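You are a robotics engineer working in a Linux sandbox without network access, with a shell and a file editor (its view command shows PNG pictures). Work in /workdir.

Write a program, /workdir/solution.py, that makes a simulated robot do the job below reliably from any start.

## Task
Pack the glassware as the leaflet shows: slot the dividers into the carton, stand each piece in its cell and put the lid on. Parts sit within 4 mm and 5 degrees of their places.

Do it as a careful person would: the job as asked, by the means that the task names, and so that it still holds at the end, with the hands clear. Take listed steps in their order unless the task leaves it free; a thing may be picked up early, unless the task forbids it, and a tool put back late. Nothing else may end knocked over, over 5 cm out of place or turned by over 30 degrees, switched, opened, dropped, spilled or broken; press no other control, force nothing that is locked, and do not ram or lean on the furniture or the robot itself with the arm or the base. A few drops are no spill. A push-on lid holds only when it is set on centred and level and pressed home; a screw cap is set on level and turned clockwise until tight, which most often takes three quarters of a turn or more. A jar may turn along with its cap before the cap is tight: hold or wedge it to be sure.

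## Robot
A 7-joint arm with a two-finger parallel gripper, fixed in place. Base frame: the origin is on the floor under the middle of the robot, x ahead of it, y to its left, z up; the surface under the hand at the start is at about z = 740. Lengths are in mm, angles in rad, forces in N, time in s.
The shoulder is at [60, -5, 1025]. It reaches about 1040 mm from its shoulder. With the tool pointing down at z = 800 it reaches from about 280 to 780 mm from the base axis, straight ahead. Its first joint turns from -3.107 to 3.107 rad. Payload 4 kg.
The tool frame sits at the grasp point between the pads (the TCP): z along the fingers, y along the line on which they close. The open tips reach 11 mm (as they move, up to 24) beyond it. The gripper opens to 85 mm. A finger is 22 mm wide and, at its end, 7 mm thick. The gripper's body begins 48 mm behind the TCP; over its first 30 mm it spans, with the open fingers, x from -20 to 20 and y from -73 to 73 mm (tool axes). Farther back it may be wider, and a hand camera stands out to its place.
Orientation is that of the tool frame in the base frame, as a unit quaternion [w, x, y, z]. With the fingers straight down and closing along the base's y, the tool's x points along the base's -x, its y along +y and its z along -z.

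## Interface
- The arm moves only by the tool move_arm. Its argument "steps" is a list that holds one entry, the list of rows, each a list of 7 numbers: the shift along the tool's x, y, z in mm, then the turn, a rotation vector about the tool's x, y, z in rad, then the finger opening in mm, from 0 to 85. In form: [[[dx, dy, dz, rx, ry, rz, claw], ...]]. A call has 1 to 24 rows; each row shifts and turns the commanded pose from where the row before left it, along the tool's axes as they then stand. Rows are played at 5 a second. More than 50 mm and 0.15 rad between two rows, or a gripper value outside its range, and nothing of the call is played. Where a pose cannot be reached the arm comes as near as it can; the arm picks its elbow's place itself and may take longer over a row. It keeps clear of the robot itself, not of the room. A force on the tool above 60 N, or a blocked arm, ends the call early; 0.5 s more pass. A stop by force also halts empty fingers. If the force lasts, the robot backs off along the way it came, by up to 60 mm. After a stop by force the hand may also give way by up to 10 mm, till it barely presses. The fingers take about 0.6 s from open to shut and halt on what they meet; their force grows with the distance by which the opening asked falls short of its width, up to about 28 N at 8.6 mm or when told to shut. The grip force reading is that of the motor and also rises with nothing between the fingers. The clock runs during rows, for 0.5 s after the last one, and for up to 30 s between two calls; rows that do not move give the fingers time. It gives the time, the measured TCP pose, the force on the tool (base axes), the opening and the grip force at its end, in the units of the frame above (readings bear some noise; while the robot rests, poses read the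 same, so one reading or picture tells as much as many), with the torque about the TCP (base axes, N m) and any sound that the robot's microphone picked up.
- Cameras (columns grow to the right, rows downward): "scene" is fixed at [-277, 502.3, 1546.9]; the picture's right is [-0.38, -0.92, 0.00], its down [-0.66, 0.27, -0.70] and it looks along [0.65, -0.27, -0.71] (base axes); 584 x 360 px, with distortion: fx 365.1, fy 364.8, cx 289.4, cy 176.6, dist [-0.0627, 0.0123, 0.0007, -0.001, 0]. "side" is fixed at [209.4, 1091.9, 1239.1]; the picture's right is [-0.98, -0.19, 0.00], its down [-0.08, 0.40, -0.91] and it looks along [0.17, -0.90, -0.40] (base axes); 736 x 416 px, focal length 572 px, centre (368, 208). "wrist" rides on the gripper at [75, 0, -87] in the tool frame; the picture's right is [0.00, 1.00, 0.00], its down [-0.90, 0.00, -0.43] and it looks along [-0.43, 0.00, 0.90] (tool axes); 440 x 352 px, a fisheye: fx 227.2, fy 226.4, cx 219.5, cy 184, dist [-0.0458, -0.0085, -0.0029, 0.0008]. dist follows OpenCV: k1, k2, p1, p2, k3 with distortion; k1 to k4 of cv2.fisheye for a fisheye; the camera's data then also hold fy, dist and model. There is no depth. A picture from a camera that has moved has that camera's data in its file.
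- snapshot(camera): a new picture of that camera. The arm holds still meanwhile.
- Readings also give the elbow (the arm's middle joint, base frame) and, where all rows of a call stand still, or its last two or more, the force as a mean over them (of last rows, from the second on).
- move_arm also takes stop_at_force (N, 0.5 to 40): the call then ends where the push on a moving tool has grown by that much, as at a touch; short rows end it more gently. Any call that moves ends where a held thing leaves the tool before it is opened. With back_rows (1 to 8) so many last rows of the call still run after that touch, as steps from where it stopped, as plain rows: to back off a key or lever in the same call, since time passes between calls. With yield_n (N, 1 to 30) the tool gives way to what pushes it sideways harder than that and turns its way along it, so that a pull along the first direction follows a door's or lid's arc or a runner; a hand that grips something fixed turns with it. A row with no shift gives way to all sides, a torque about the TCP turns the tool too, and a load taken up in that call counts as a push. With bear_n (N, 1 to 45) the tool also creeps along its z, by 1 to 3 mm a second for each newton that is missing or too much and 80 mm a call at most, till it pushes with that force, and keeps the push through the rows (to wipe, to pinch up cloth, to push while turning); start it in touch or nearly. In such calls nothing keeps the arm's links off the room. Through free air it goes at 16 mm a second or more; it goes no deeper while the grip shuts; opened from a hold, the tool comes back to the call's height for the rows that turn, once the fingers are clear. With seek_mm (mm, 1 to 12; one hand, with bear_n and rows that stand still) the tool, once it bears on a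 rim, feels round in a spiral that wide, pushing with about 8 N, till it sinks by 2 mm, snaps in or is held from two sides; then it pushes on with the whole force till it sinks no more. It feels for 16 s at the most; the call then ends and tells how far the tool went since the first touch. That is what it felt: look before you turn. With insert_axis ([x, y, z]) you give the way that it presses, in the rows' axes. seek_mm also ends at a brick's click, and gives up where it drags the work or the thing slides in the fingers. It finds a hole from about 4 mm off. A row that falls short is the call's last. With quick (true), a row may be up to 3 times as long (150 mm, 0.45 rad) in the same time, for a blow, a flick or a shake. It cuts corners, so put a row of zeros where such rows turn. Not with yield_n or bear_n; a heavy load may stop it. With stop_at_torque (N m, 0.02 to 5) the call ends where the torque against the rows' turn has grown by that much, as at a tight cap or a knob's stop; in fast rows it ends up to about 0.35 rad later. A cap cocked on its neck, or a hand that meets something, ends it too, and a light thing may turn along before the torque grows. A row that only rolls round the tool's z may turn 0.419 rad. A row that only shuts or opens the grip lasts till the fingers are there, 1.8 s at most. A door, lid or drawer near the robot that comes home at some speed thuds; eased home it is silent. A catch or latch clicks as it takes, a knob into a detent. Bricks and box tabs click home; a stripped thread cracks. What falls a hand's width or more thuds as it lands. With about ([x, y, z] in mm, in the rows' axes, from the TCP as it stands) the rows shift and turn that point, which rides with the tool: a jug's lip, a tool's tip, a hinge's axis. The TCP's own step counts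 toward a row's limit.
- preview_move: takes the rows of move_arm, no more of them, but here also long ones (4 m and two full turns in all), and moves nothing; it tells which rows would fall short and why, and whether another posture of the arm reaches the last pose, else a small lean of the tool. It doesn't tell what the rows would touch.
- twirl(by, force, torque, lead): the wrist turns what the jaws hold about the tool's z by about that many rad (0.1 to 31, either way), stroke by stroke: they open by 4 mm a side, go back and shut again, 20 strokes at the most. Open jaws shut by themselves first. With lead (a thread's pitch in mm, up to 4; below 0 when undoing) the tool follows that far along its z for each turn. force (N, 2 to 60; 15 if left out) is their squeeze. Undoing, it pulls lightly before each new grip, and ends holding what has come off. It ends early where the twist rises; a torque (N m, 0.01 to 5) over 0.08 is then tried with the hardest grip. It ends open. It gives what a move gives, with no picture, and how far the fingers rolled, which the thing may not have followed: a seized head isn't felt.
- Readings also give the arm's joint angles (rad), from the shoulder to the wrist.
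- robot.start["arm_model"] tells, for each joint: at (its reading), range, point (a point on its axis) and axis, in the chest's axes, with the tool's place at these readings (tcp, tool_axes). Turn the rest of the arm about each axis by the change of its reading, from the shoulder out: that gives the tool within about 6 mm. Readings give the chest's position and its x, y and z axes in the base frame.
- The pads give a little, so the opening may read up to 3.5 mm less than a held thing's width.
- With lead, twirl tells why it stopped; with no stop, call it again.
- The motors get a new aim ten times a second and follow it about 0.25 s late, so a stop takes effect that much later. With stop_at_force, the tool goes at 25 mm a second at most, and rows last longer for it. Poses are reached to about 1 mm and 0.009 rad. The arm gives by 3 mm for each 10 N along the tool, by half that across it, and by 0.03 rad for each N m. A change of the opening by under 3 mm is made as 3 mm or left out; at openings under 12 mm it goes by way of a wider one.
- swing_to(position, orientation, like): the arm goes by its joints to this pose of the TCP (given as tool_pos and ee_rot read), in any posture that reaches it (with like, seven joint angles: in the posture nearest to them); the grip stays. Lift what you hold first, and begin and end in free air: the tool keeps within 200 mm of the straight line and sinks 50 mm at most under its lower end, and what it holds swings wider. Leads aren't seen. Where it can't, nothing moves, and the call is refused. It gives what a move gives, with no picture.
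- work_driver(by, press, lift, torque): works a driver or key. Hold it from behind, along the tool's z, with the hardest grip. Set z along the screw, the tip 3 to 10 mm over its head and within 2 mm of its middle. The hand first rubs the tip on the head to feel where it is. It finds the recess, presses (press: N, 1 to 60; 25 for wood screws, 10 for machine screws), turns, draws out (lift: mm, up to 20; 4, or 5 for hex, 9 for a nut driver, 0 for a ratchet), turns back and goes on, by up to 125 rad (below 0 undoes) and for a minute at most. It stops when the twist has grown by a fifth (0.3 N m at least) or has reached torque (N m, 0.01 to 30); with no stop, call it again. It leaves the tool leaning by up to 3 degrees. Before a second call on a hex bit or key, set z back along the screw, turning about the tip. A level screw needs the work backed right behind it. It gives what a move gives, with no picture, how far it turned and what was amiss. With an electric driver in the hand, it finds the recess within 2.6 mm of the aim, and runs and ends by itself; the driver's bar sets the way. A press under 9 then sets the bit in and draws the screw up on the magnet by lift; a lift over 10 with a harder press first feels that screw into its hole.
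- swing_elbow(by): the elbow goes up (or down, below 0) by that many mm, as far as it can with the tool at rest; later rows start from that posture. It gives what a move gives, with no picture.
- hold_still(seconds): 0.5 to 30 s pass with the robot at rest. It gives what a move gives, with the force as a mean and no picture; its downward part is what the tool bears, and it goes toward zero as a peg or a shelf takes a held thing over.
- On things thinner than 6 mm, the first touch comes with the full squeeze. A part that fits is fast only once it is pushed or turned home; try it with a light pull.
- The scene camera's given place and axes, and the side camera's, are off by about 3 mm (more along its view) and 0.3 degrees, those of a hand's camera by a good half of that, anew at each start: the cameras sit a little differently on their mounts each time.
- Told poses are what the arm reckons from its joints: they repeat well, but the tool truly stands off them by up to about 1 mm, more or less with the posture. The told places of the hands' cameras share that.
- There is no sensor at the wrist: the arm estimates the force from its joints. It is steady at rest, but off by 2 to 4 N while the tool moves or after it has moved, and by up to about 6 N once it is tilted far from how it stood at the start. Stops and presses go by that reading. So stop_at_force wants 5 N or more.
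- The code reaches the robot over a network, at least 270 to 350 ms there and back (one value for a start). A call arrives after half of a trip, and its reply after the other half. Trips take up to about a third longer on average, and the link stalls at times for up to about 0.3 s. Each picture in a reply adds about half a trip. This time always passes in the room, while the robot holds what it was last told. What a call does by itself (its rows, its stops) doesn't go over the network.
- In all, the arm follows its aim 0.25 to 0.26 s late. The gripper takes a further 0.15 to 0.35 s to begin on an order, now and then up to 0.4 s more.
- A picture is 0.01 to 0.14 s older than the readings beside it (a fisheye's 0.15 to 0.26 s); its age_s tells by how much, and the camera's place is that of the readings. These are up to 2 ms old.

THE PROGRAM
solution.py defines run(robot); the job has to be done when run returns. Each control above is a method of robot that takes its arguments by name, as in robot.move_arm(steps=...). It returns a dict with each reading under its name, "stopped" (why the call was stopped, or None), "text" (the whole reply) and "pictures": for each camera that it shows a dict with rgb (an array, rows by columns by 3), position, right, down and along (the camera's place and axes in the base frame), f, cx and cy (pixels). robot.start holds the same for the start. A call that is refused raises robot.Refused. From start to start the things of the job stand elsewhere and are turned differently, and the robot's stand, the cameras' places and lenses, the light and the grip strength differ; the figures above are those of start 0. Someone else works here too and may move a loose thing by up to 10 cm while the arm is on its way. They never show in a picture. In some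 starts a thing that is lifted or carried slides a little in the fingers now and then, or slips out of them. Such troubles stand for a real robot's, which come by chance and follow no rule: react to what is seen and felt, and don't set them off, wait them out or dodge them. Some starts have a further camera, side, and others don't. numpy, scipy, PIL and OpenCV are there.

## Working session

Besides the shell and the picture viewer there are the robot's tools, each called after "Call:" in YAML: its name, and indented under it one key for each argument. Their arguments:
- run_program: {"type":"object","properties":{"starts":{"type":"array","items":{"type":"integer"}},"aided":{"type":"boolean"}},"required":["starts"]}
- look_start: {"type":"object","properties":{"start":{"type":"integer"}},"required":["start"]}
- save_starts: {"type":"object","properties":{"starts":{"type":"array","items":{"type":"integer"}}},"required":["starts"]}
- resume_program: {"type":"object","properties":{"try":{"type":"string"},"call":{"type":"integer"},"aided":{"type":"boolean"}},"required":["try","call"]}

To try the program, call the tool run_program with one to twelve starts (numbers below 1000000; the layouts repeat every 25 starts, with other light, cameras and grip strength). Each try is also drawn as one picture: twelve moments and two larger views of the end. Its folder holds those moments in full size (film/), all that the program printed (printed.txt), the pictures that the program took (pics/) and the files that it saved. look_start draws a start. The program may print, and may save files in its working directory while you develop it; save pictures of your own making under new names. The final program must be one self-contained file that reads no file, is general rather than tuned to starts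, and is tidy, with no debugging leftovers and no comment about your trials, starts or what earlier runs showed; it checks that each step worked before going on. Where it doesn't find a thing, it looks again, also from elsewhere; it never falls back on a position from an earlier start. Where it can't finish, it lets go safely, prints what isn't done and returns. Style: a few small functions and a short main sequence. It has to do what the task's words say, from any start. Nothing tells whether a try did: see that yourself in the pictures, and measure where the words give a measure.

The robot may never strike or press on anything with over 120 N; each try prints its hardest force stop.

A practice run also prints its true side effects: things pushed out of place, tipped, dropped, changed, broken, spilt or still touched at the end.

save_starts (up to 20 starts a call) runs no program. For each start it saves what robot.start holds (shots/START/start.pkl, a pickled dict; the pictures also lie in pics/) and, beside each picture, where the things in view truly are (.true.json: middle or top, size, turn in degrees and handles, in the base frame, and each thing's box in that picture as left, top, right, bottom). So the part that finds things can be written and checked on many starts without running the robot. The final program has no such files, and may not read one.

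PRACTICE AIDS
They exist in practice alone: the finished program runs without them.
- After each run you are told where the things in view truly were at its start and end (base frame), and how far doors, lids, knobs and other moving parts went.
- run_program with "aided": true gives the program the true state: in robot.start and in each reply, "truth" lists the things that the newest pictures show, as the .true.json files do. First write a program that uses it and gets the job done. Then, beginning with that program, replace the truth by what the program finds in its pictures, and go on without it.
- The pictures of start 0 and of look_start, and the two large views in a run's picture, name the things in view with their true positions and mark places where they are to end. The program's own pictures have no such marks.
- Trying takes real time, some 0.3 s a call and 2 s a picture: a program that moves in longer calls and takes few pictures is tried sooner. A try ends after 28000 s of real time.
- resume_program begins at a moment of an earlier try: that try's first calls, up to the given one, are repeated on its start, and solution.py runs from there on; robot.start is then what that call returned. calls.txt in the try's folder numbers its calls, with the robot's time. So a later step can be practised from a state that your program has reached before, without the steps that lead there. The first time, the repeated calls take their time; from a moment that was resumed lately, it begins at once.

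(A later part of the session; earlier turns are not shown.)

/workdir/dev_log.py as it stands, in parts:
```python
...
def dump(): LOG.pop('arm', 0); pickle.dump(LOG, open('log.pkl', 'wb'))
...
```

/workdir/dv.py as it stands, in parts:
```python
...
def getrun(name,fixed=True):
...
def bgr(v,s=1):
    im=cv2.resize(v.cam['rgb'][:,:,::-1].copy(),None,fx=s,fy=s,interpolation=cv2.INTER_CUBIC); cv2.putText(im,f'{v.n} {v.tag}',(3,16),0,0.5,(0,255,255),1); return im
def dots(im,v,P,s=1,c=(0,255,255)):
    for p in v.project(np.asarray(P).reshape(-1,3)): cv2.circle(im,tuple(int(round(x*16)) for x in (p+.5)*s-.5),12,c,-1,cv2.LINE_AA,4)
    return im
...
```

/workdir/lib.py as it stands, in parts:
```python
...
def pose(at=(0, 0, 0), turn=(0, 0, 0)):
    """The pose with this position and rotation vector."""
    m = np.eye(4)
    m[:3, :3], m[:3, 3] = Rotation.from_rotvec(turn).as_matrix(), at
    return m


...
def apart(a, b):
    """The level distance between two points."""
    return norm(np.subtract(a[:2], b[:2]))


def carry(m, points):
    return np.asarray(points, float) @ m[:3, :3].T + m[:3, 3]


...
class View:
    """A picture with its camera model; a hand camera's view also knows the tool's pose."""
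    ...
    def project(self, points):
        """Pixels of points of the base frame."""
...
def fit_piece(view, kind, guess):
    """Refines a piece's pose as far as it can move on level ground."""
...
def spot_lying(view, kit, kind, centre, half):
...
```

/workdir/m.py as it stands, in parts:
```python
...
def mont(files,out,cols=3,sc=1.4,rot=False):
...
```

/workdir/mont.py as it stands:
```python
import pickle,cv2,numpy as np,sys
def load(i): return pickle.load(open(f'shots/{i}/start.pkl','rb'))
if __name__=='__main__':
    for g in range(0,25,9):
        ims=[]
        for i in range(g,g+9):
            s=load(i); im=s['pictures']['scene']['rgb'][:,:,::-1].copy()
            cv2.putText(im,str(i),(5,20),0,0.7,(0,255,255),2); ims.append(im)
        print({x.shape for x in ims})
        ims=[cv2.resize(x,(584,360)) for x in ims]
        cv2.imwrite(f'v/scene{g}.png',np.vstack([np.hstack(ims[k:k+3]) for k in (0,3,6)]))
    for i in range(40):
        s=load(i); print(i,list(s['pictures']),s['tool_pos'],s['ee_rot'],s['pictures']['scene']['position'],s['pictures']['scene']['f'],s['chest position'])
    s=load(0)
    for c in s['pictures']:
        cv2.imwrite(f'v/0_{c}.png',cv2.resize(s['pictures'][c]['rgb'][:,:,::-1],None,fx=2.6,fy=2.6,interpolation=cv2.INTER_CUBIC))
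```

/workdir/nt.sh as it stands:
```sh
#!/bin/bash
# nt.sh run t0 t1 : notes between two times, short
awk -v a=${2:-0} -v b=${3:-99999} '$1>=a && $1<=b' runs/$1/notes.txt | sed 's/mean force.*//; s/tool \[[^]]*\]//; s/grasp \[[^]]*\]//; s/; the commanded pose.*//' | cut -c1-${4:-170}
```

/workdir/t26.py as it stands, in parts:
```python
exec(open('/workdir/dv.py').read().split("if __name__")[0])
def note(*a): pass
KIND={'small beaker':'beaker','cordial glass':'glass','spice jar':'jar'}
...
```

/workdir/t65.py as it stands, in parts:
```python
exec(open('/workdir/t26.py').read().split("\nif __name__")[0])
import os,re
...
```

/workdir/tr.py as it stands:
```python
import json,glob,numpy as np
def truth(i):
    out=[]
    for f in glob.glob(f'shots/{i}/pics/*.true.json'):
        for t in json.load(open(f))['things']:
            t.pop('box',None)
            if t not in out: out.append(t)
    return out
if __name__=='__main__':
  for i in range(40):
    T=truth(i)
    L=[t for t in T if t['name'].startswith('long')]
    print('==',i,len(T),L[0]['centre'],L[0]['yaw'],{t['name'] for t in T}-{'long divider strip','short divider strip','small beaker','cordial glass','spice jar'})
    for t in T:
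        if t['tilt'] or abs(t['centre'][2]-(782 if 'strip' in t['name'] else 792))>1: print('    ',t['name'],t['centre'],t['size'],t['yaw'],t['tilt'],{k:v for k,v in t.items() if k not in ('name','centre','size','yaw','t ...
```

Call:
run_program:
  starts: [4000,4001,4002,4006,4008,4009,4010,4012,4014,4017,4019,4023]

```text
start 4000: the program ran to its end; ended at 781 s after 390 calls; force stops 0; side effects: none; picture: runs/021_start4000/film.png
truly, at the start (base frame, mm): long divider strip middle [389.0, 148.0, 782.0], turned -45.0 degrees; long divider strip middle [417.0, 177.0, 782.0], turned -45.0 degrees; short divider strip middle [583.0, -60.0, 782.0], turned -45.0 degrees; short divider strip middle [608.0, -35.0, 782.0], turned -45.0 degrees; short divider strip middle [633.0, -11.0, 782.0], turned -45.0 degrees; small beaker middle [262.0, 297.0, 792.0], turned -45.0 degrees; small beaker middle [318.0, 354.0, 792.0], turned -45.0 degrees; small beaker middle [375.0, 410.0, 792.0], turned -45.0 degrees; small beaker middle [431.0, 467.0, 792.0], turned -45.0 degrees; cordial glass middle [93.0, 454.0, 792.0], turned 172.0 degrees; cordial glass middle [262.0, 410.0, 792.0], turned -45.0 degrees; cordial glass middle [318.0, 467.0, 792.0], turned -45.0 degrees; cordial glass middle [375.0, 523.0, 792.0], turned -45.0 degrees; spice jar middle [148.0, 410.0, 792.0], turned -45.0 degrees; spice jar middle [205.0, 467.0, 792.0], turned -45.0 degrees; spice jar middle [255.0, 535.0, 792.0], turned -87.0 degrees
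truly, at the end (base frame, mm): long divider strip middle [503.0, 263.0, 786.0], turned -45.0 degrees; long divider strip middle [543.0, 304.0, 786.0], turned -45.0 degrees; short divider strip middle [523.0, 284.0, 786.0], turned 45.0 degrees; short divider strip middle [483.0, 324.0, 786.0], turned 45.0 degrees; short divider strip middle [563.0, 243.0, 786.0], turned 45.0 degrees; small beaker middle [423.0, 304.0, 796.0], turned -105.0 degrees; small beaker middle [503.0, 384.0, 796.0], turned -105.0 degrees; small beaker middle [623.0, 263.0, 796.0], turned -105.0 degrees; small beaker middle [543.0, 183.0, 796.0], turned -90.0 degrees; cordial glass middle [463.0, 264.0, 796.0], turned 82.0 degrees; cordial glass middle [543.0, 344.0, 796.0], turned -135.0 degrees; cordial glass middle [583.0, 304.0, 796.0], turned -135.0 degrees; cordial glass middle [503.0, 223.0, 796.0], turned -135.0 degrees; spice jar middle [461.0, 345.0, 796.0], turned -150.0 degrees; spice jar middle [542.0, 263.0, 796.0], turned -135.0 degrees; spice jar middle [501.0, 304.0, 796.0], turned -161.0 degrees
The glassware is packed and the lid is on.

start 4001: the program ran to its end; ended at 773 s after 387 calls; force stops 0; side effects: none; picture: runs/021_start4001/film.png
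truly, at the start (base frame, mm): long divider strip middle [370.0, 330.0, 782.0], turned 0.0 degrees; long divider strip middle [370.0, 370.0, 782.0], turned 0.0 degrees; short divider strip middle [655.0, 320.0, 782.0], turned 0.0 degrees; short divider strip middle [655.0, 355.0, 782.0], turned 0.0 degrees; short divider strip middle [655.0, 390.0, 782.0], turned 0.0 degrees; small beaker middle [168.0, 310.0, 792.0], turned 118.0 degrees; small beaker middle [175.0, 425.0, 792.0], turned 0.0 degrees; small beaker middle [175.0, 505.0, 792.0], turned 0.0 degrees; small beaker middle [175.0, 585.0, 792.0], turned 0.0 degrees; cordial glass middle [-67.0, 594.0, 792.0], turned -159.0 degrees; cordial glass middle [95.0, 425.0, 792.0], turned 0.0 degrees; cordial glass middle [95.0, 505.0, 792.0], turned 0.0 degrees; cordial glass middle [100.0, 611.0, 792.0], turned 27.0 degrees; spice jar middle [-32.0, 309.0, 792.0], turned -130.0 degrees; spice jar middle [15.0, 425.0, 792.0], turned 0.0 degrees; spice jar middle [15.0, 505.0, 792.0], turned 0.0 degrees
truly, at the end (base frame, mm): long divider strip middle [369.0, 493.0, 786.0], turned 0.0 degrees; long divider strip middle [369.0, 550.0, 786.0], turned 0.0 degrees; short divider strip middle [369.0, 522.0, 786.0], turned 90.0 degrees; short divider strip middle [312.0, 522.0, 786.0], turned 90.0 degrees; short divider strip middle [426.0, 521.0, 786.0], turned 90.0 degrees; small beaker middle [284.0, 466.0, 796.0], turned 88.0 degrees; small beaker middle [284.0, 579.0, 796.0], turned -30.0 degrees; small beaker middle [454.0, 578.0, 796.0], turned -30.0 degrees; small beaker middle [454.0, 465.0, 796.0], turned -30.0 degrees; cordial glass middle [340.0, 464.0, 796.0], turned 140.0 degrees; cordial glass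 middle [340.0, 578.0, 796.0], turned 0.0 degrees; cordial glass middle [397.0, 579.0, 796.0], turned 0.0 degrees; cordial glass middle [397.0, 464.0, 796.0], turned -48.0 degrees; spice jar middle [283.0, 521.0, 796.0], turned 110.0 degrees; spice jar middle [340.0, 521.0, 796.0], turned -90.0 degrees; spice jar middle [396.0, 522.0, 796.0], turned -90.0 degrees
The glassware is packed and the lid is on.

start 4002: the program ran to its end; ended at 811 s after 399 calls; force stops 0; side effects: none; picture: runs/021_start4002/film.png
truly, at the start (base frame, mm): long divider strip middle [495.0, 184.0, 782.0], turned -45.0 degrees; long divider strip middle [523.0, 212.0, 782.0], turned -45.0 degrees; short divider strip middle [689.0, -25.0, 782.0], turned -45.0 degrees; short divider strip middle [714.0, 0.0, 782.0], turned -45.0 degrees; short divider strip middle [739.0, 25.0, 782.0], turned -45.0 degrees; small beaker middle [362.0, 298.0, 792.0], turned 80.0 degrees; small beaker middle [412.0, 393.0, 792.0], turned 121.0 degrees; small beaker middle [481.0, 445.0, 792.0], turned -45.0 degrees; small beaker middle [552.0, 495.0, 792.0], turned -99.0 degrees; cordial glass middle [243.0, 450.0, 792.0], turned 137.0 degrees; cordial glass middle [368.0, 445.0, 792.0], turned -45.0 degrees; cordial glass middle [429.0, 485.0, 792.0], turned -152.0 degrees; cordial glass middle [512.0, 583.0, 792.0], turned 48.0 degrees; spice jar middle [226.0, 530.0, 792.0], turned -104.0 degrees; spice jar middle [311.0, 502.0, 792.0], turned -45.0 degrees; spice jar middle [342.0, 588.0, 792.0], turned -5.0 degrees
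truly, at the end (base frame, mm): long divider strip middle [609.0, 300.0, 786.0], turned -45.0 degrees; long divider strip middle [650.0, 340.0, 786.0], turned -45.0 degrees; short divider strip middle [630.0, 320.0, 786.0], turned 45.0 degrees; short divider strip middle [590.0, 360.0, 786.0], turned 45.0 degrees; short divider strip middle [670.0, 280.0, 786.0], turned 45.0 degrees; small beaker middle [529.0, 340.0, 796.0], turned 36.0 degrees; small beaker middle [610.0, 420.0, 796.0], turned 76.0 degrees; small beaker middle [650.0, 219.0, 796.0], turned -90.0 degrees; small beaker middle [730.0, 299.0, 796.0], turned -145.0 degrees; cordial glass middle [569.0, 300.0, 796.0], turned 62.0 degrees; cordial glass middle [650.0, 380.0, 796.0], turned -150.0 degrees; cordial glass middle [689.0, 339.0, 796.0], turned 110.0 degrees; cordial glass middle [608.0, 260.0, 796.0], turned 3.0 degrees; spice jar middle [568.0, 381.0, 796.0], turned -179.0 degrees; spice jar middle [648.0, 299.0, 796.0], turned -135.0 degrees; spice jar middle [609.0, 340.0, 796.0], turned -65.0 degrees
484 glass 1 the glass is not where it was seen
The glassware is packed and the lid is on.

start 4006: the program ran to its end; ended at 1191 s after 562 calls; force stops 0; side effects: none; picture: runs/021_start4006/film.png
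truly, at the start (base frame, mm): long divider strip middle [495.0, 113.0, 782.0], turned -45.0 degrees; long divider strip middle [523.0, 141.0, 782.0], turned -45.0 degrees; short divider strip middle [689.0, -95.0, 782.0], turned -45.0 degrees; short divider strip middle [714.0, -71.0, 782.0], turned -45.0 degrees; short divider strip middle [739.0, -46.0, 782.0], turned -45.0 degrees; small beaker middle [348.0, 240.0, 792.0], turned -103.0 degrees; small beaker middle [424.0, 318.0, 792.0], turned -45.0 degrees; small beaker middle [481.0, 375.0, 792.0], turned -45.0 degrees; small beaker middle [548.0, 397.0, 792.0], turned -133.0 degrees; cordial glass middle [226.0, 351.0, 792.0], turned -34.0 degrees; cordial glass middle [368.0, 375.0, 792.0], turned -45.0 degrees; cordial glass middle [446.0, 457.0, 792.0], turned -145.0 degrees; cordial glass middle [579.0, 566.0, 762.0], turned -47.0 degrees; spice jar middle [194.0, 534.0, 762.0], turned 48.0 degrees; spice jar middle [311.0, 431.0, 792.0], turned -45.0 degrees; spice jar middle [345.0, 489.0, 792.0], turned -170.0 degrees
truly, at the end (base frame, mm): long divider strip middle [609.0, 229.0, 786.0], turned -45.0 degrees; long divider strip middle [649.0, 269.0, 786.0], turned -45.0 degrees; short divider strip middle [629.0, 249.0, 786.0], turned 45.0 degrees; short divider strip middle [589.0, 289.0, 786.0], turned 45.0 degrees; short divider strip middle [669.0, 209.0, 786.0], turned 45.0 degrees; small beaker middle [348.0, 240.0, 792.0], turned -103.0 degrees; small beaker middle [424.0, 318.0, 792.0], turned -45.0 degrees; small beaker middle [481.0, 375.0, 792.0], turned -45.0 degrees; small beaker middle [548.0, 397.0, 792.0], turned -133.0 degrees; cordial glass middle [649.0, 309.0, 796.0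], turned -94.0 degrees; cordial glass middle [608.0, 188.0, 796.0], turned -135.0 degrees; cordial glass middle [689.0, 269.0, 796.0], turned 155.0 degrees; cordial glass middle [504.0, 125.0, 792.0], turned -120.0 degrees; spice jar middle [567.0, 309.0, 796.0], turned 85.0 degrees; spice jar middle [649.0, 229.0, 796.0], turned -135.0 degrees; spice jar middle [608.0, 270.0, 796.0], turned 130.0 degrees
782 glass 4 no further glass is to be seen
860 glass 4 no further glass is to be seen
939 glass 4 no further glass is to be seen
1021 glass 4 no further glass is to be seen
1108 glass 4 no further glass is to be seen
1188 glass 4 no further glass is to be seen
Stopped because no further glass is to be seen. Not done: glass 4, beaker 1, beaker 2, beaker 3, beaker 4, checking the cells, the lid

start 4008: the program ran to its end; ended at 932 s after 454 calls; force stops 0; side effects: none; picture: runs/021_start4008/film.png
truly, at the start (base frame, mm): long divider strip middle [460.0, 148.0, 782.0], turned -45.0 degrees; long divider strip middle [488.0, 177.0, 782.0], turned -45.0 degrees; short divider strip middle [654.0, -60.0, 782.0], turned -45.0 degrees; short divider strip middle [679.0, -35.0, 782.0], turned -45.0 degrees; short divider strip middle [704.0, -11.0, 782.0], turned -45.0 degrees; small beaker middle [303.0, 267.0, 792.0], turned -32.0 degrees; small beaker middle [380.0, 336.0, 792.0], turned 54.0 degrees; small beaker middle [445.0, 410.0, 792.0], turned -45.0 degrees; small beaker middle [502.0, 467.0, 792.0], turned -45.0 degrees; cordial glass middle [224.0, 380.0, 792.0], turned 35.0 degrees; cordial glass middle [332.0, 410.0, 792.0], turned -45.0 degrees; cordial glass middle [389.0, 467.0, 792.0], turned -45.0 degrees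; cordial glass middle [519.0, 646.0, 762.0], turned -45.0 degrees; spice jar middle [361.0, 671.0, 792.0], turned -64.0 degrees; spice jar middle [250.0, 492.0, 792.0], turned 92.0 degrees; spice jar middle [332.0, 523.0, 792.0], turned -45.0 degrees
truly, at the end (base frame, mm): long divider strip middle [574.0, 264.0, 786.0], turned -45.0 degrees; long divider strip middle [614.0, 305.0, 786.0], turned -45.0 degrees; short divider strip middle [595.0, 285.0, 786.0], turned 45.0 degrees; short divider strip middle [554.0, 325.0, 786.0], turned 45.0 degrees; short divider strip middle [635.0, 245.0, 786.0], turned 45.0 degrees; small beaker middle [494.0, 306.0, 796.0], turned -76.0 degrees; small beaker middle [575.0, 386.0, 796.0], turned 9.0 degrees; small beaker middle [696.0, 264.0, 796.0], turned -90.0 degrees; small beaker middle [615.0, 184.0, 796.0], turned -90.0 degrees; cordial glass middle [615.0, 346.0, 796.0], turned -25.0 degrees; cordial glass middle [574.0, 225.0, 796.0], turned -105.0 degrees; cordial glass middle [654.0, 305.0, 796.0], turned -135.0 degrees; cordial glass middle [533.0, 265.0, 796.0], turned 124.0 degrees; spice jar middle [573.0, 306.0, 796.0], turned -125.0 degrees; spice jar middle [614.0, 265.0, 796.0], turned 17.0 degrees; spice jar middle [653.0, 224.0, 796.0], turned -150.0 degrees
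The glassware is packed and the lid is on.

start 4009: the program ran to its end; ended at 803 s after 410 calls; force stops 0; side effects: none; picture: runs/021_start4009/film.png
truly, at the start (base frame, mm): long divider strip middle [389.0, 148.0, 782.0], turned -45.0 degrees; long divider strip middle [417.0, 177.0, 782.0], turned -45.0 degrees; short divider strip middle [583.0, -60.0, 782.0], turned -45.0 degrees; short divider strip middle [608.0, -35.0, 782.0], turned -45.0 degrees; short divider strip middle [633.0, -11.0, 782.0], turned -45.0 degrees; small beaker middle [262.0, 297.0, 792.0], turned -45.0 degrees; small beaker middle [318.0, 354.0, 792.0], turned -45.0 degrees; small beaker middle [378.0, 387.0, 792.0], turned 113.0 degrees; small beaker middle [431.0, 467.0, 792.0], turned -45.0 degrees; cordial glass middle [205.0, 354.0, 792.0], turned -45.0 degrees; cordial glass middle [262.0, 410.0, 792.0], turned -45.0 degrees; cordial glass middle [318.0, 467.0, 792.0], turned -45.0 degrees; cordial glass middle [385.0, 520.0, 792.0], turned 149.0 degrees; spice jar middle [138.0, 383.0, 792.0], turned -172.0 degrees; spice jar middle [205.0, 467.0, 792.0], turned -45.0 degrees; spice jar middle [273.0, 530.0, 792.0], turned -107.0 degrees
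truly, at the end (base frame, mm): long divider strip middle [504.0, 264.0, 786.0], turned -45.0 degrees; long divider strip middle [544.0, 304.0, 786.0], turned -45.0 degrees; short divider strip middle [524.0, 285.0, 786.0], turned 45.0 degrees; short divider strip middle [484.0, 325.0, 786.0], turned 45.0 degrees; short divider strip middle [564.0, 244.0, 786.0], turned 45.0 degrees; small beaker middle [423.0, 305.0, 796.0], turned -105.0 degrees; small beaker middle [503.0, 385.0, 796.0], turned -105.0 degrees; small beaker middle [624.0, 264.0, 796.0], turned 71.0 degrees; small beaker middle [544.0, 182.0, 796.0], turned -90.0 degrees; cordial glass middle [462.0, 265.0, 796.0], turned -135.0 degrees; cordial glass middle [542.0, 344.0, 796.0], turned -135.0 degrees; cordial glass middle [502.0, 223.0, 796.0], turned -104.0 degrees; cordial glass middle [583.0, 304.0, 796.0], turned 59.0 degrees; spice jar middle [462.0, 345.0, 796.0], turned 68.0 degrees; spice jar middle [542.0, 264.0, 796.0], turned -135.0 degrees; spice jar middle [582.0, 224.0, 796.0], turned 178.0 degrees
519 glass 2 the arm was stopped on its way
The glassware is packed and the lid is on.

start 4010: the program ran to its end; ended at 790 s after 401 calls; force stops 0; side effects: none; picture: runs/021_start4010/film.png
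truly, at the start (base frame, mm): long divider strip middle [495.0, 113.0, 782.0], turned -45.0 degrees; long divider strip middle [523.0, 141.0, 782.0], turned -45.0 degrees; short divider strip middle [689.0, -95.0, 782.0], turned -45.0 degrees; short divider strip middle [714.0, -71.0, 782.0], turned -45.0 degrees; short divider strip middle [739.0, -46.0, 782.0], turned -45.0 degrees; small beaker middle [349.0, 263.0, 792.0], turned -32.0 degrees; small beaker middle [424.0, 318.0, 792.0], turned -45.0 degrees; small beaker middle [481.0, 375.0, 792.0], turned -45.0 degrees; small beaker middle [568.0, 428.0, 792.0], turned 77.0 degrees; cordial glass middle [287.0, 502.0, 792.0], turned -67.0 degrees; cordial glass middle [368.0, 375.0, 792.0], turned -45.0 degrees; cordial glass middle [424.0, 431.0, 792.0], turned -45.0 degrees; cordial glass middle [486.0, 501.0, 792.0], turned 126.0 degrees; spice jar middle [241.0, 411.0, 792.0], turned 112.0 degrees; spice jar middle [311.0, 431.0, 792.0], turned -45.0 degrees; spice jar middle [368.0, 488.0, 792.0], turned -45.0 degrees
truly, at the end (base frame, mm): long divider strip middle [609.0, 228.0, 786.0], turned -45.0 degrees; long divider strip middle [649.0, 268.0, 786.0], turned -45.0 degrees; short divider strip middle [628.0, 248.0, 786.0], turned 45.0 degrees; short divider strip middle [589.0, 289.0, 786.0], turned 45.0 degrees; short divider strip middle [669.0, 208.0, 786.0], turned 45.0 degrees; small beaker middle [529.0, 268.0, 796.0], turned -76.0 degrees; small beaker middle [609.0, 349.0, 796.0], turned -90.0 degrees; small beaker middle [650.0, 147.0, 796.0], turned -90.0 degrees; small beaker middle [729.0, 228.0, 796.0], turned 32.0 degrees; cordial glass middle [568.0, 227.0, 796.0], turned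 -127.0 degrees; cordial glass middle [649.0, 309.0, 796.0], turned -135.0 degrees; cordial glass middle [689.0, 268.0, 796.0], turned -135.0 degrees; cordial glass middle [608.0, 187.0, 796.0], turned 79.0 degrees; spice jar middle [567.0, 309.0, 796.0], turned 52.0 degrees; spice jar middle [647.0, 228.0, 796.0], turned -15.0 degrees; spice jar middle [688.0, 188.0, 796.0], turned -60.0 degrees
The glassware is packed and the lid is on.

start 4012: the program ran to its end; ended at 1096 s after 509 calls; force stops 0; side effects: none; picture: runs/021_start4012/film.png
truly, at the start (base frame, mm): long divider strip middle [320.0, 330.0, 782.0], turned 0.0 degrees; long divider strip middle [320.0, 370.0, 782.0], turned 0.0 degrees; short divider strip middle [605.0, 320.0, 782.0], turned 0.0 degrees; short divider strip middle [605.0, 355.0, 782.0], turned 0.0 degrees; short divider strip middle [605.0, 390.0, 782.0], turned 0.0 degrees; small beaker middle [125.0, 345.0, 792.0], turned 0.0 degrees; small beaker middle [125.0, 425.0, 792.0], turned 0.0 degrees; small beaker middle [125.0, 505.0, 792.0], turned 0.0 degrees; small beaker middle [125.0, 575.0, 792.0], turned -143.0 degrees; cordial glass middle [-200.0, 588.0, 762.0], turned -96.0 degrees; cordial glass middle [45.0, 425.0, 792.0], turned 0.0 degrees; cordial glass middle [-58.0, 578.0, 792.0], turned -32.0 degrees; cordial glass middle [52.0, 570.0, 792.0], turned -162.0 degrees; spice jar middle [-116.0, 437.0, 792.0], turned -148.0 degrees; spice jar middle [-35.0, 425.0, 792.0], turned 0.0 degrees; spice jar middle [16.0, 499.0, 792.0], turned -75.0 degrees
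truly, at the end (base frame, mm): long divider strip middle [321.0, 491.0, 786.0], turned 0.0 degrees; long divider strip middle [321.0, 548.0, 786.0], turned 0.0 degrees; short divider strip middle [263.0, 519.0, 786.0], turned 90.0 degrees; short divider strip middle [378.0, 520.0, 786.0], turned 90.0 degrees; small beaker middle [235.0, 463.0, 796.0], turned -30.0 degrees; small beaker middle [235.0, 576.0, 796.0], turned -30.0 degrees; small beaker middle [406.0, 577.0, 796.0], turned -45.0 degrees; small beaker middle [407.0, 463.0, 796.0], turned 175.0 degrees; cordial glass middle [292.0, 462.0, 796.0], turned -115.0 degrees; cordial glass middle [348.0, 462.0, 796.0], turned -90.0 degrees; cordial glass middle [292.0, 576.0, 796.0], turned -92.0 degrees; cordial glass middle [349.0, 576.0, 796.0], turned -162.0 degrees; spice jar middle [235.0, 519.0, 796.0], turned 163.0 degrees; spice jar middle [348.0, 519.0, 796.0], turned -90.0 degrees; spice jar middle [405.0, 518.0, 796.0], turned -119.0 degrees; spice jar middle [292.0, 519.0, 796.0], turned -55.0 degrees
415 jar 3 the arm was stopped on its way
The glassware is packed and the lid is on.

start 4014: the program ran to its end; ended at 782 s after 390 calls; force stops 0; side effects: none; picture: runs/021_start4014/film.png
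truly, at the start (base frame, mm): long divider strip middle [495.0, 113.0, 782.0], turned -45.0 degrees; long divider strip middle [523.0, 141.0, 782.0], turned -45.0 degrees; short divider strip middle [689.0, -95.0, 782.0], turned -45.0 degrees; short divider strip middle [714.0, -71.0, 782.0], turned -45.0 degrees; short divider strip middle [739.0, -46.0, 782.0], turned -45.0 degrees; small beaker middle [354.0, 226.0, 792.0], turned -33.0 degrees; small beaker middle [424.0, 318.0, 792.0], turned -45.0 degrees; small beaker middle [481.0, 375.0, 792.0], turned -45.0 degrees; small beaker middle [537.0, 431.0, 792.0], turned -45.0 degrees; cordial glass middle [306.0, 339.0, 792.0], turned 46.0 degrees; cordial glass middle [368.0, 375.0, 792.0], turned -45.0 degrees; cordial glass middle [404.0, 439.0, 792.0], turned 43.0 degrees; cordial glass middle [496.0, 503.0, 792.0], turned 79.0 degrees; spice jar middle [210.0, 398.0, 792.0], turned 93.0 degrees; spice jar middle [311.0, 431.0, 792.0], turned -45.0 degrees; spice jar middle [368.0, 488.0, 792.0], turned -45.0 degrees
truly, at the end (base frame, mm): long divider strip middle [609.0, 229.0, 786.0], turned -45.0 degrees; long divider strip middle [649.0, 269.0, 786.0], turned -45.0 degrees; short divider strip middle [629.0, 249.0, 786.0], turned 45.0 degrees; short divider strip middle [589.0, 289.0, 786.0], turned 45.0 degrees; short divider strip middle [669.0, 209.0, 786.0], turned 45.0 degrees; small beaker middle [529.0, 269.0, 796.0], turned -78.0 degrees; small beaker middle [609.0, 350.0, 796.0], turned -90.0 degrees; small beaker middle [729.0, 229.0, 796.0], turned -90.0 degrees; small beaker middle [649.0, 148.0, 796.0], turned -90.0 degrees; cordial glass middle [568.0, 229.0, 796.0], turned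 -14.0 degrees; cordial glass middle [608.0, 189.0, 796.0], turned -60.0 degrees; cordial glass middle [649.0, 310.0, 796.0], turned -2.0 degrees; cordial glass middle [689.0, 269.0, 796.0], turned 3.0 degrees; spice jar middle [568.0, 308.0, 796.0], turned 18.0 degrees; spice jar middle [608.0, 269.0, 796.0], turned -135.0 degrees; spice jar middle [688.0, 188.0, 796.0], turned -135.0 degrees
The glassware is packed and the lid is on.

start 4017: the program ran to its end; ended at 923 s after 446 calls; force stops 0; side effects: cells jar0 on the floor; picture: runs/021_start4017/film.png
truly, at the start (base frame, mm): long divider strip middle [495.0, 42.0, 782.0], turned -45.0 degrees; long divider strip middle [523.0, 71.0, 782.0], turned -45.0 degrees; short divider strip middle [689.0, -166.0, 782.0], turned -45.0 degrees; short divider strip middle [714.0, -141.0, 782.0], turned -45.0 degrees; short divider strip middle [739.0, -117.0, 782.0], turned -45.0 degrees; small beaker middle [368.0, 191.0, 792.0], turned -45.0 degrees; small beaker middle [414.0, 255.0, 792.0], turned 58.0 degrees; small beaker middle [481.0, 304.0, 792.0], turned -45.0 degrees; small beaker middle [553.0, 389.0, 792.0], turned -41.0 degrees; cordial glass middle [262.0, 415.0, 792.0], turned 38.0 degrees; cordial glass middle [474.0, 621.0, 762.0], turned -39.0 degrees; cordial glass middle [424.0, 361.0, 792.0], turned -45.0 degrees; cordial glass middle [497.0, 453.0, 792.0], turned -4.0 degrees; spice jar middle [286.0, 212.0, 792.0], turned 123.0 degrees; spice jar middle [311.0, 361.0, 792.0], turned -45.0 degrees; spice jar middle [368.0, 417.0, 792.0], turned -45.0 degrees
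truly, at the end (base frame, mm): long divider strip middle [610.0, 157.0, 786.0], turned -45.0 degrees; long divider strip middle [650.0, 198.0, 786.0], turned -45.0 degrees; short divider strip middle [631.0, 177.0, 786.0], turned 45.0 degrees; short divider strip middle [590.0, 218.0, 786.0], turned 45.0 degrees; short divider strip middle [671.0, 137.0, 786.0], turned 45.0 degrees; small beaker middle [368.0, 191.0, 792.0], turned -45.0 degrees; small beaker middle [414.0, 255.0, 792.0], turned 58.0 degrees; small beaker middle [481.0, 304.0, 792.0], turned -45.0 degrees; small beaker middle [553.0, 389.0, 792.0], turned -41.0 degrees; cordial glass middle [262.0, 415.0, 792.0], turned 38.0 degrees; cordial glass middle [474.0, 621.0, 762.0], turned -39.0 degrees; cordial glass middle [424.0, 361.0, 792.0], turned -45.0 degrees; cordial glass middle [497.0, 453.0, 792.0], turned -4.0 degrees; spice jar middle [377.0, 191.0, 22.0], turned 117.0 degrees; spice jar middle [610.0, 198.0, 796.0], turned -135.0 degrees; spice jar middle [690.0, 118.0, 796.0], turned -135.0 degrees
166 divider 3 the arm was stopped on its way
402 jar 1 the jar does not go down
577 jar 4 no further jar is to be seen
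646 jar 4 no further jar is to be seen
718 jar 4 no further jar is to be seen
786 jar 4 no further jar is to be seen
853 jar 4 no further jar is to be seen
922 jar 4 no further jar is to be seen
Stopped because no further jar is to be seen. Not done: jar 4, glass 1, glass 2, glass 3, glass 4, beaker 1, beaker 2, beaker 3, beaker 4, checking the cells, the lid

start 4019: the program ran to its end; ended at 930 s after 450 calls; force stops 0; side effects: none; picture: runs/021_start4019/film.png
truly, at the start (base frame, mm): long divider strip middle [424.0, 113.0, 782.0], turned -45.0 degrees; long divider strip middle [453.0, 141.0, 782.0], turned -45.0 degrees; short divider strip middle [619.0, -95.0, 782.0], turned -45.0 degrees; short divider strip middle [643.0, -71.0, 782.0], turned -45.0 degrees; short divider strip middle [668.0, -46.0, 782.0], turned -45.0 degrees; small beaker middle [274.0, 249.0, 792.0], turned 113.0 degrees; small beaker middle [354.0, 318.0, 792.0], turned -45.0 degrees; small beaker middle [410.0, 375.0, 792.0], turned -45.0 degrees; small beaker middle [481.0, 403.0, 792.0], turned -138.0 degrees; cordial glass middle [104.0, 524.0, 762.0], turned 40.0 degrees; cordial glass middle [297.0, 375.0, 792.0], turned -45.0 degrees; cordial glass middle [343.0, 428.0, 792.0], turned -5.0 degrees; cordial glass middle [430.0, 665.0, 762.0], turned 134.0 degrees; spice jar middle [163.0, 363.0, 792.0], turned 37.0 degrees; spice jar middle [228.0, 435.0, 792.0], turned -176.0 degrees; spice jar middle [297.0, 488.0, 792.0], turned -45.0 degrees
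truly, at the end (base frame, mm): long divider strip middle [540.0, 228.0, 786.0], turned -45.0 degrees; long divider strip middle [580.0, 269.0, 786.0], turned -45.0 degrees; short divider strip middle [560.0, 249.0, 786.0], turned 45.0 degrees; short divider strip middle [520.0, 289.0, 786.0], turned 45.0 degrees; short divider strip middle [600.0, 209.0, 786.0], turned 45.0 degrees; small beaker middle [460.0, 269.0, 796.0], turned 69.0 degrees; small beaker middle [581.0, 147.0, 796.0], turned -90.0 degrees; small beaker middle [541.0, 349.0, 796.0], turned -101.0 degrees; small beaker middle [661.0, 228.0, 796.0], turned -138.0 degrees; cordial glass middle [500.0, 228.0, 796.0], turned -39.0 degrees; cordial glass middle [540.0, 187.0, 796.0], turned -135.0 degrees; cordial glass middle [621.0, 269.0, 796.0], turned -95.0 degrees; cordial glass middle [581.0, 310.0, 796.0], turned -142.0 degrees; spice jar middle [499.0, 309.0, 796.0], turned -38.0 degrees; spice jar middle [540.0, 269.0, 796.0], turned 109.0 degrees; spice jar middle [620.0, 188.0, 796.0], turned -135.0 degrees
775 beaker 2 the beaker is not where it was seen
The glassware is packed and the lid is on.

start 4023: the program ran to its end; ended at 967 s after 469 calls; force stops 0; side effects: none; picture: runs/021_start4023/film.png
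truly, at the start (base frame, mm): long divider strip middle [530.0, 78.0, 782.0], turned -45.0 degrees; long divider strip middle [559.0, 106.0, 782.0], turned -45.0 degrees; short divider strip middle [725.0, -131.0, 782.0], turned -45.0 degrees; short divider strip middle [750.0, -106.0, 782.0], turned -45.0 degrees; short divider strip middle [774.0, -81.0, 782.0], turned -45.0 degrees; small beaker middle [419.0, 197.0, 792.0], turned 13.0 degrees; small beaker middle [460.0, 283.0, 792.0], turned -45.0 degrees; small beaker middle [516.0, 339.0, 792.0], turned -45.0 degrees; small beaker middle [573.0, 396.0, 792.0], turned -45.0 degrees; cordial glass middle [276.0, 557.0, 761.0], turned -144.0 degrees; cordial glass middle [344.0, 387.0, 792.0], turned -10.0 degrees; cordial glass middle [442.0, 391.0, 792.0], turned -40.0 degrees; cordial glass middle [591.0, 568.0, 762.0], turned 135.0 degrees; spice jar middle [340.0, 615.0, 762.0], turned 46.0 degrees; spice jar middle [506.0, 443.0, 792.0], turned -152.0 degrees; spice jar middle [403.0, 453.0, 792.0], turned -45.0 degrees
truly, at the end (base frame, mm): long divider strip middle [645.0, 193.0, 786.0], turned -45.0 degrees; long divider strip middle [686.0, 233.0, 786.0], turned -45.0 degrees; short divider strip middle [666.0, 213.0, 786.0], turned 45.0 degrees; short divider strip middle [626.0, 253.0, 786.0], turned 45.0 degrees; short divider strip middle [706.0, 173.0, 786.0], turned 45.0 degrees; small beaker middle [566.0, 233.0, 796.0], turned -16.0 degrees; small beaker middle [647.0, 313.0, 796.0], turned -75.0 degrees; small beaker middle [767.0, 192.0, 796.0], turned -76.0 degrees; small beaker middle [685.0, 111.0, 796.0], turned -90.0 degrees; cordial glass middle [604.0, 193.0, 796.0],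 turned 101.0 degrees; cordial glass middle [645.0, 152.0, 796.0], turned -71.0 degrees; cordial glass middle [726.0, 232.0, 796.0], turned -70.0 degrees; cordial glass middle [686.0, 273.0, 796.0], turned -135.0 degrees; spice jar middle [606.0, 273.0, 796.0], turned -22.0 degrees; spice jar middle [725.0, 152.0, 796.0], turned -152.0 degrees; spice jar middle [685.0, 192.0, 796.0], turned -135.0 degrees
489 jar 4 the jar is not where it was seen
The glassware is packed and the lid is on.
```

```bash
cd /workdir && ./nt.sh 021_start4006 620 790 210; echo; ./nt.sh 021_start4017 340 410 230
```

```text
638 v68 down 2.05 [0.763, 0.714, 0.33, 1.967, 0.438, 0.421, -1.705] F [1.7, 1.3, 2.3] w 42.8
651 v69 field b(-193,-96)1.00 b(-192,-205)1.00 b(-161,46)1.00 b(-193,-16)1.00 g_(2,-175)0.66  F [-0.8, 0.7, 1.2] w 84.8 
661 v70 near 0.67 [-1.4 0.3 1.2 | 22 2 0] room 8.60 in [-8.8 0.0 9.7 | 2618 -0 1736] F [0.8, 1.6, 0.3] w 61.9
668 v70   inward [-8.8 -175.9 787.2 | -42 2738 9] [-8.8 -155.9 803.2 | -42 2738 9] F [0.9, 1.4, 2.3] w 42.8 
684 v70 down 2.05 [-0.534, 1.22, -0.419, 1.44, -0.592, 1.278, 2.478] F [-1.7, -1.2, 7.4] w 42.8
699 v71 field b(-193,-96)1.00 b(-192,-205)1.00 b(-161,46)1.00 b(-193,-16)1.00  F [1.1, 0.2, 0.0] w 85.1 
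703 v72 field b(-193,-96)1.00 b(-161,46)1.00 b(-193,-16)1.00 b(-192,-205)1.00 g_(12,-180)0.89  F [1.5, 1.6, 0.3] w 85.1
707 v73 field b(-193,-96)1.00 b(-161,46)1.00 b(-193,-16)1.00 b(-192,-205)1.00  F [1.0, 0.7, -0.3] w 85.1
712 v74 field b(-193,-96)1.00 b(-161,46)1.00 b(-193,-16)1.00 b(-192,-205)1.00  F [1.2, 2.4, -0.3] w 85.1
717 v75 field b(-193,-96)1.00 b(-161,46)1.00 b(-193,-16)1.00 b(-192,-205)1.00 [-194.0 146.0 742.8 | 0 0 -0] F [-1.1, 1.2, 2.2] w 85.1
721 v76 field b(-193,-96)1.00 b(-161,46)1.00 b(-193,-16)1.00 b(-192,-205)1.00 [-194.0 146.0 742.8 | 0 0 -0] F [-0.2, 1.4, 0.7] w 85.1
726 v77 field b(-193,-96)1.00 b(-161,46)1.00 b(-192,-205)1.00 b(-194,-16)1.00  F [0.4, 1.4, 0.4] w 85.1
730 v78 field b(-193,-96)1.00 b(-161,46)1.00 b(-192,-205)1.00 b(-194,-16)1.00  F [-0.4, 1.6, -0.1] w 85.1
735 v79 field b(-193,-96)1.00 b(-161,46)1.00 b(-192,-205)1.00 b(-194,-16)1.00 g_(-3,-190)0.73  F [0.0, -1.2, 1.0] w 85.1
740 v80 field b(-193,-96)1.00 b(-161,46)1.00 b(-192,-205)1.00 b(-194,-16)1.00  F [0.3, 1.5, 0.3] w 85.1
744 v81 field b(-193,-96)1.00 b(-161,46)1.00 b(-192,-205)1.00 b(-194,-16)1.00  F [1.0, 3.1, -0.5] w 85.1
748 v82 field b(-193,-96)1.00 b(-161,46)1.00 b(-192,-205)1.00 b(-194,-16)1.00  F [0.5, 1.7, 1.0] w 85.1
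753 v83 field b(-193,-96)1.00 b(-161,46)1.00 b(-192,-205)1.00 b(-194,-16)1.00 [-190.0 146.0 742.8 | 0 0 -0] F [1.5, 0.8, 1.1] w 85.1
757 v84 field b(-193,-96)1.00 b(-161,46)1.00 b(-192,-205)1.00 b(-194,-16)1.00 [-202.0 146.0 742.8 | 0 0 -0] F [0.7, 0.6, 0.7] w 85.1
762 v85 field b(-193,-96)1.00 b(-161,46)1.00 b(-192,-205)1.00 b(-194,-16)1.00  F [1.5, 1.0, -0.9] w 85.1
766 v86 field b(-193,-96)1.00 b(-161,46)1.00 b(-192,-205)1.00 b(-194,-16)1.00  F [0.0, 2.0, 1.4] w 85.1
769 v87 field b(-193,-96)1.00 b(-161,46)1.00 b(-194,-16)1.00 b(-192,-205)1.00  F [-0.1, 2.8, -0.1] w 85.1
774 v88 field b(-193,-96)1.00 b(-161,46)1.00 b(-194,-16)1.00 b(-192,-205)1.00 [-198.0 146.0 742.8 | 0 0 -0] F [0.9, 1.8, 1.7] w 85.1
778 v89 field b(-193,-96)1.00 b(-161,46)1.00 b(-194,-16)1.00 b(-192,-205)1.00 g_(-16,-181)0.71  F [1.6, 1.5, 1.1] w 85.1
782 v90 field b(-193,-96)1.00 b(-161,46)1.00 b(-194,-16)1.00 b(-192,-205)1.00  F [-0.1, 0.9, -1.4] w 85.1
782 v91 TROUBLE no further glass is to be seen F [-0.1, 0.9, -1.4] w 85.1
786 v92 field b(-193,-96)1.00 b(-161,46)1.00 b(-194,-16)1.00 b(-192,-205)1.00 g_(12,-181)0.82  F [0.0, 0.4, -0.6] w 85.1
790 v93 field b(-193,-96)1.00 b(-161,46)1.00 b(-194,-16)1.00 b(-192,-205)1.00  F [0.8, 1.5, 1.1] w 85.1

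344 v45 field b(-209,-96)1.00 b(-196,-174)1.00 b(-196,-15)1.00 g(-276,-15)1.00 j(-269,-216)1.00 j(-356,-14)1.00 g(-429,-89)0.89 j(-356,-93)0.95 j(-356,67)1.00 g_(-424,205)1.00 b(-206,96)1.00 [-254.0 166.0 742.6 | 0 0 40] F [-0.7, 
348 v46 field b(-209,-96)1.00 b(-196,-174)1.00 b(-196,-15)1.00 g(-276,-15)1.00 j(-269,-216)1.00 j(-356,-14)1.00 g(-429,-89)0.89 j(-356,-93)0.95 j(-356,67)1.00 g_(-424,205)1.00 b(-204,95)1.00 g(-289,102)0.94 [-254.0 166.0 742.6 | 0
354 v47 field b(-209,-96)1.00 b(-196,-174)1.00 j(-269,-216)1.00 j(-356,-14)1.00 g(-429,-89)0.89 j(-356,-93)0.95 g_(-424,205)1.00 g(-289,102)0.94 b(-204,95)1.00 b(-195,-15)1.00 g(-275,-14)0.92 j(-354,64)1.00  F [-0.2, 0.2, 1.1] w 8
354 v47 == jar 1 F [-0.2, 0.2, 1.1] w 85.2
359 v48 field b(-209,-96)1.00 j(-356,-14)1.00 g(-429,-89)0.89 g_(-424,205)1.00 g(-289,102)0.94 b(-204,95)1.00 b(-195,-15)1.00 g(-275,-14)0.92 j(-354,64)1.00 j(-269,-216)1.00 b(-196,-174)1.00 j(-355,-94)0.97  F [-0.9, -0.8, -0.1] w
364 v49 near 0.90 [-0.1 -0.9 -0.1 | 1 -0 -0] room 20.66 in [-0.0 0.0 42.1 | 3035 813 0] F [-0.2, 0.8, 0.6] w 62.5
370 v49   inward [-269.0 -217.1 834.4 | -2496 -1906 -0] [-269.0 -152.1 850.4 | -2496 -1906 -0] F [-0.8, -0.4, 1.6] w 44.0 
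381 v49 SHORT [1.1 0.6 -67.1 | -1 -1 -1] stopped in row 10: the force on the tool changed by as much as was asked
381 v49 down 71.05 [0.243, 0.923, 0.164, 0.85, -0.129, 1.379, -0.119] F [0.5, -0.1, 1.9] w 43.2 stopped in row 10: the force on the tool changed by as much as was asked
392 v49 SHORT [-0.8 -0.4 -10.3 | 1 2 -0] stopped in row 23: the force on the tool changed by as much as was asked
402 v50 field b(-209,-96)1.00 j(-356,-14)1.00 g(-429,-89)0.89 g_(-424,205)1.00 g(-289,102)0.94 b(-204,95)1.00 b(-195,-15)1.00 g(-275,-14)0.92 j(-354,64)1.00 j(-269,-216)1.00 b(-196,-174)1.00 j(-355,-94)0.97  F [-0.6, 0.8, 1.0] w 8
402 v51 TROUBLE the jar does not go down F [-0.6, 0.8, 1.0] w 85.2 
408 v52 field b(-209,-96)1.00 j(-356,-14)1.00 g(-429,-89)0.89 g_(-424,205)1.00 g(-289,102)0.94 b(-204,95)1.00 b(-195,-15)1.00 g(-275,-14)0.92 j(-354,64)1.00 j(-355,-94)0.97 b(-196,-175)1.00  F [-0.3, 0.6, 0.3] w 85.2
```

```bash
cd /workdir && python3 dv.py 021_start4006 "[69,70,71,72]" 4 0.9; cp v/a.png v/b.png; python3 dv.py 021_start4017 "[49,50,51,52]" 4 0.9; python3 -c "
import cv2,numpy as np
cv2.imwrite('v/a.png',np.vstack([cv2.imread('v/b.png'),cv2.imread('v/a.png')]))"; grep -n -E " (36[0-9]|37[0-9]|38[0-9]|39[0-9]|40[0-9])\.[0-9] s" runs/021_start4017/calls.txt
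```

```text
177:177 362.7 s swing_to
178:178 364.3 s move_arm
179:179 364.7 s snapshot
180:180 366.1 s move_arm
181:181 368.4 s move_arm
182:182 370.1 s move_arm
183:183 372.8 s move_arm
184:184 374.6 s move_arm
185:185 378.0 s move_arm
186:186 380.8 s move_arm
187:187 382.1 s move_arm
188:188 386.4 s move_arm
189:189 391.8 s move_arm
190:190 393.3 s move_arm
191:191 395.1 s move_arm
192:192 399.9 s swing_to
193:193 401.5 s move_arm
194:194 401.9 s snapshot
195:195 403.4 s snapshot
196:196 408.0 s swing_to
197:197 408.3 s snapshot
```

View /workdir/v/a.png

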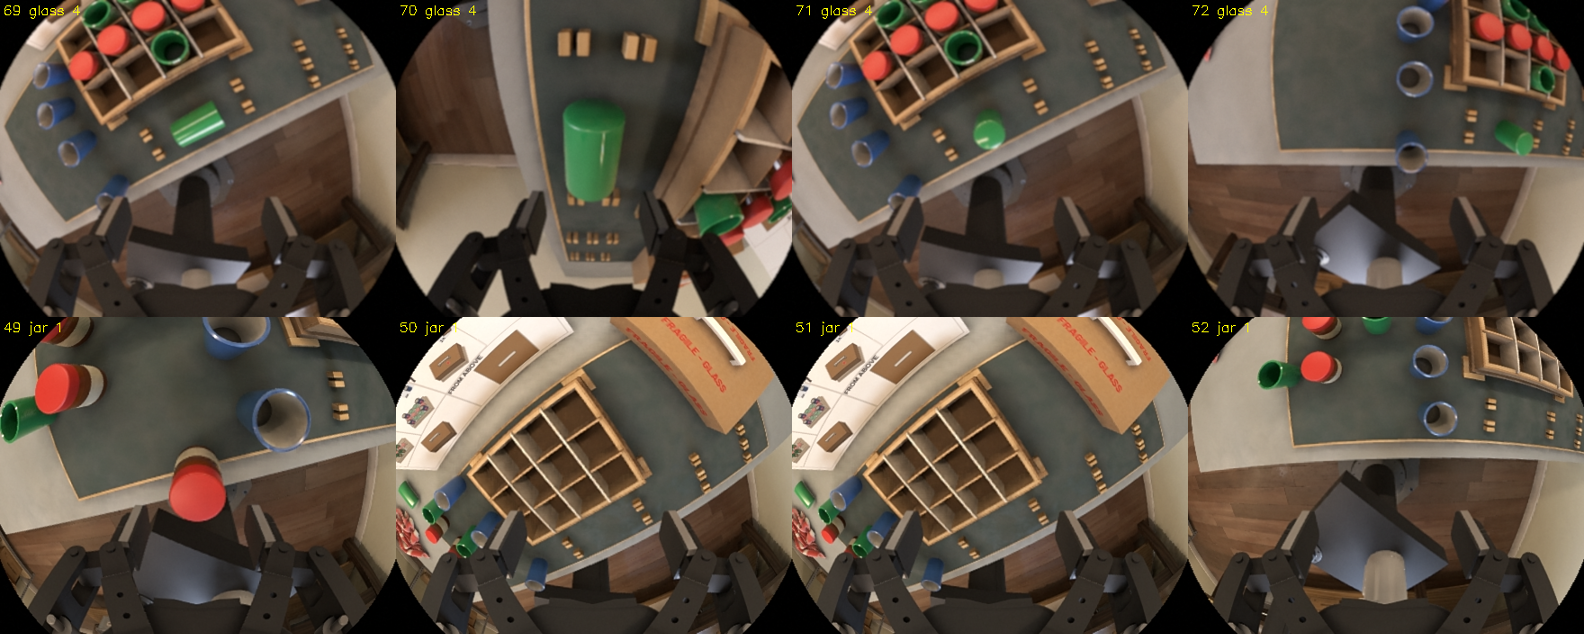

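```bash
cd /workdir && cat > mkdb2.py <<'E'
# views of lying glasses and beakers, with the pose that the program would find
exec(open('/workdir/t26.py').read().split("\nif __name__")[0])
import os,re
DB=[]
for d in sorted(glob.glob('runs/01[5-8]_*')+glob.glob('runs/02*')):
    if not os.path.exists(d+'/notes.txt'): continue
    txt=open(d+'/notes.txt').read()
    if 'g_(' not in txt and 'b_(' not in txt: continue
    L,V=getrun(d[5:]); K=L['kit']; last=None
    for l in txt.split('\n'):
        w=l.split()
        if len(w)<3 or w[2] not in('field','near') or int(w[1][1:])>=len(V): continue
        v=V[int(w[1][1:])]
        if w[2]=='field':
            last=None; c=(v.tool@pose((0,0,170)))[:3,3]
            for k,x,y in re.findall(r'([gb])_\((-?\d+),(-?\d+)\)',l):
                at=carry(K,(int(x),int(y),0)); kind={'g':'glass','b':'beaker'}[k]
                if apart(at,c)<25:
                    F=[p for p in spot_lying(v,K,kind,at[:2],40) if apart(p.at,at)<12]
                    if F: last=max(F,key=lambda p:p.trust); DB.append((d[5:],v.n,'field',v.cam,v.tool,inv(v.tool)@v.pose,v.e['opening'],kind,last.pose))
        elif last is not None and float(w[3])>.45 and apart(last.at,v.tool[:3,3])<90:
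            DB.append((d[5:],v.n,'near',v.cam,v.tool,inv(v.tool)@v.pose,v.e['opening'],last.kind,last.pose)); last=None
pickle.dump(DB,open('glasses.pkl','wb')); print(len(DB))
E
time python3 mkdb2.py; cat > t66.py <<'E'
exec(open('/workdir/t26.py').read().split("\nif __name__")[0])
DB=pickle.load(open('glasses.pkl','rb')); ims=[]
for name,n,what,cam,tool,mount,op,kind,P in DB:
    if what!=sys.argv[1]: continue
    v=View(cam,tool,mount,op); c=P[:3,3]
    a,b=fit_piece(v,kind,P),fit_piece(v,kind,P@pose(turn=(0,np.pi,0)))
    u,w=v.project(c); h=int(55*227/norm(c-v.pose[:3,3]))
    im=cv2.resize(cv2.getRectSubPix(dots(bgr(v),v,carry(P,[(0,0,50)])),(2*h,2*h),(float(u),float(w))),(130,130),interpolation=cv2.INTER_CUBIC)
    cv2.putText(im,f'{name[9:]} {n}',(2,11),0,.4,(0,255,255),1);cv2.putText(im,f'{a.share:.2f} {b.share:.2f} {(inv(P)@v.pose)[2,3]:.0f}',(2,126),0,.4,(0,255,255),1); ims.append(im)
m.mont(ims,'v/a.png',12,1)
E
python3 t66.py near; cp v/a.png v/b.png; python3 t66.py field
```

```text
Traceback (most recent call last):
  File "/workdir/mkdb2.py", line 9, in <module>
    L,V=getrun(d[5:]); K=L['kit']; last=None
                         ~^^^^^^^
KeyError: 'kit'

real	0m5.239s
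user	0m4.464s
sys	0m0.590s
Traceback (most recent call last):
  File "/workdir/t66.py", line 2, in <module>
    DB=pickle.load(open('glasses.pkl','rb')); ims=[]
                   ~~~~^^^^^^^^^^^^^^^^^^^^
FileNotFoundError: [Errno 2] No such file or directory: 'glasses.pkl'
Traceback (most recent call last):
  File "/workdir/t66.py", line 2, in <module>
    DB=pickle.load(open('glasses.pkl','rb')); ims=[]
                   ~~~~^^^^^^^^^^^^^^^^^^^^
FileNotFoundError: [Errno 2] No such file or directory: 'glasses.pkl'
```

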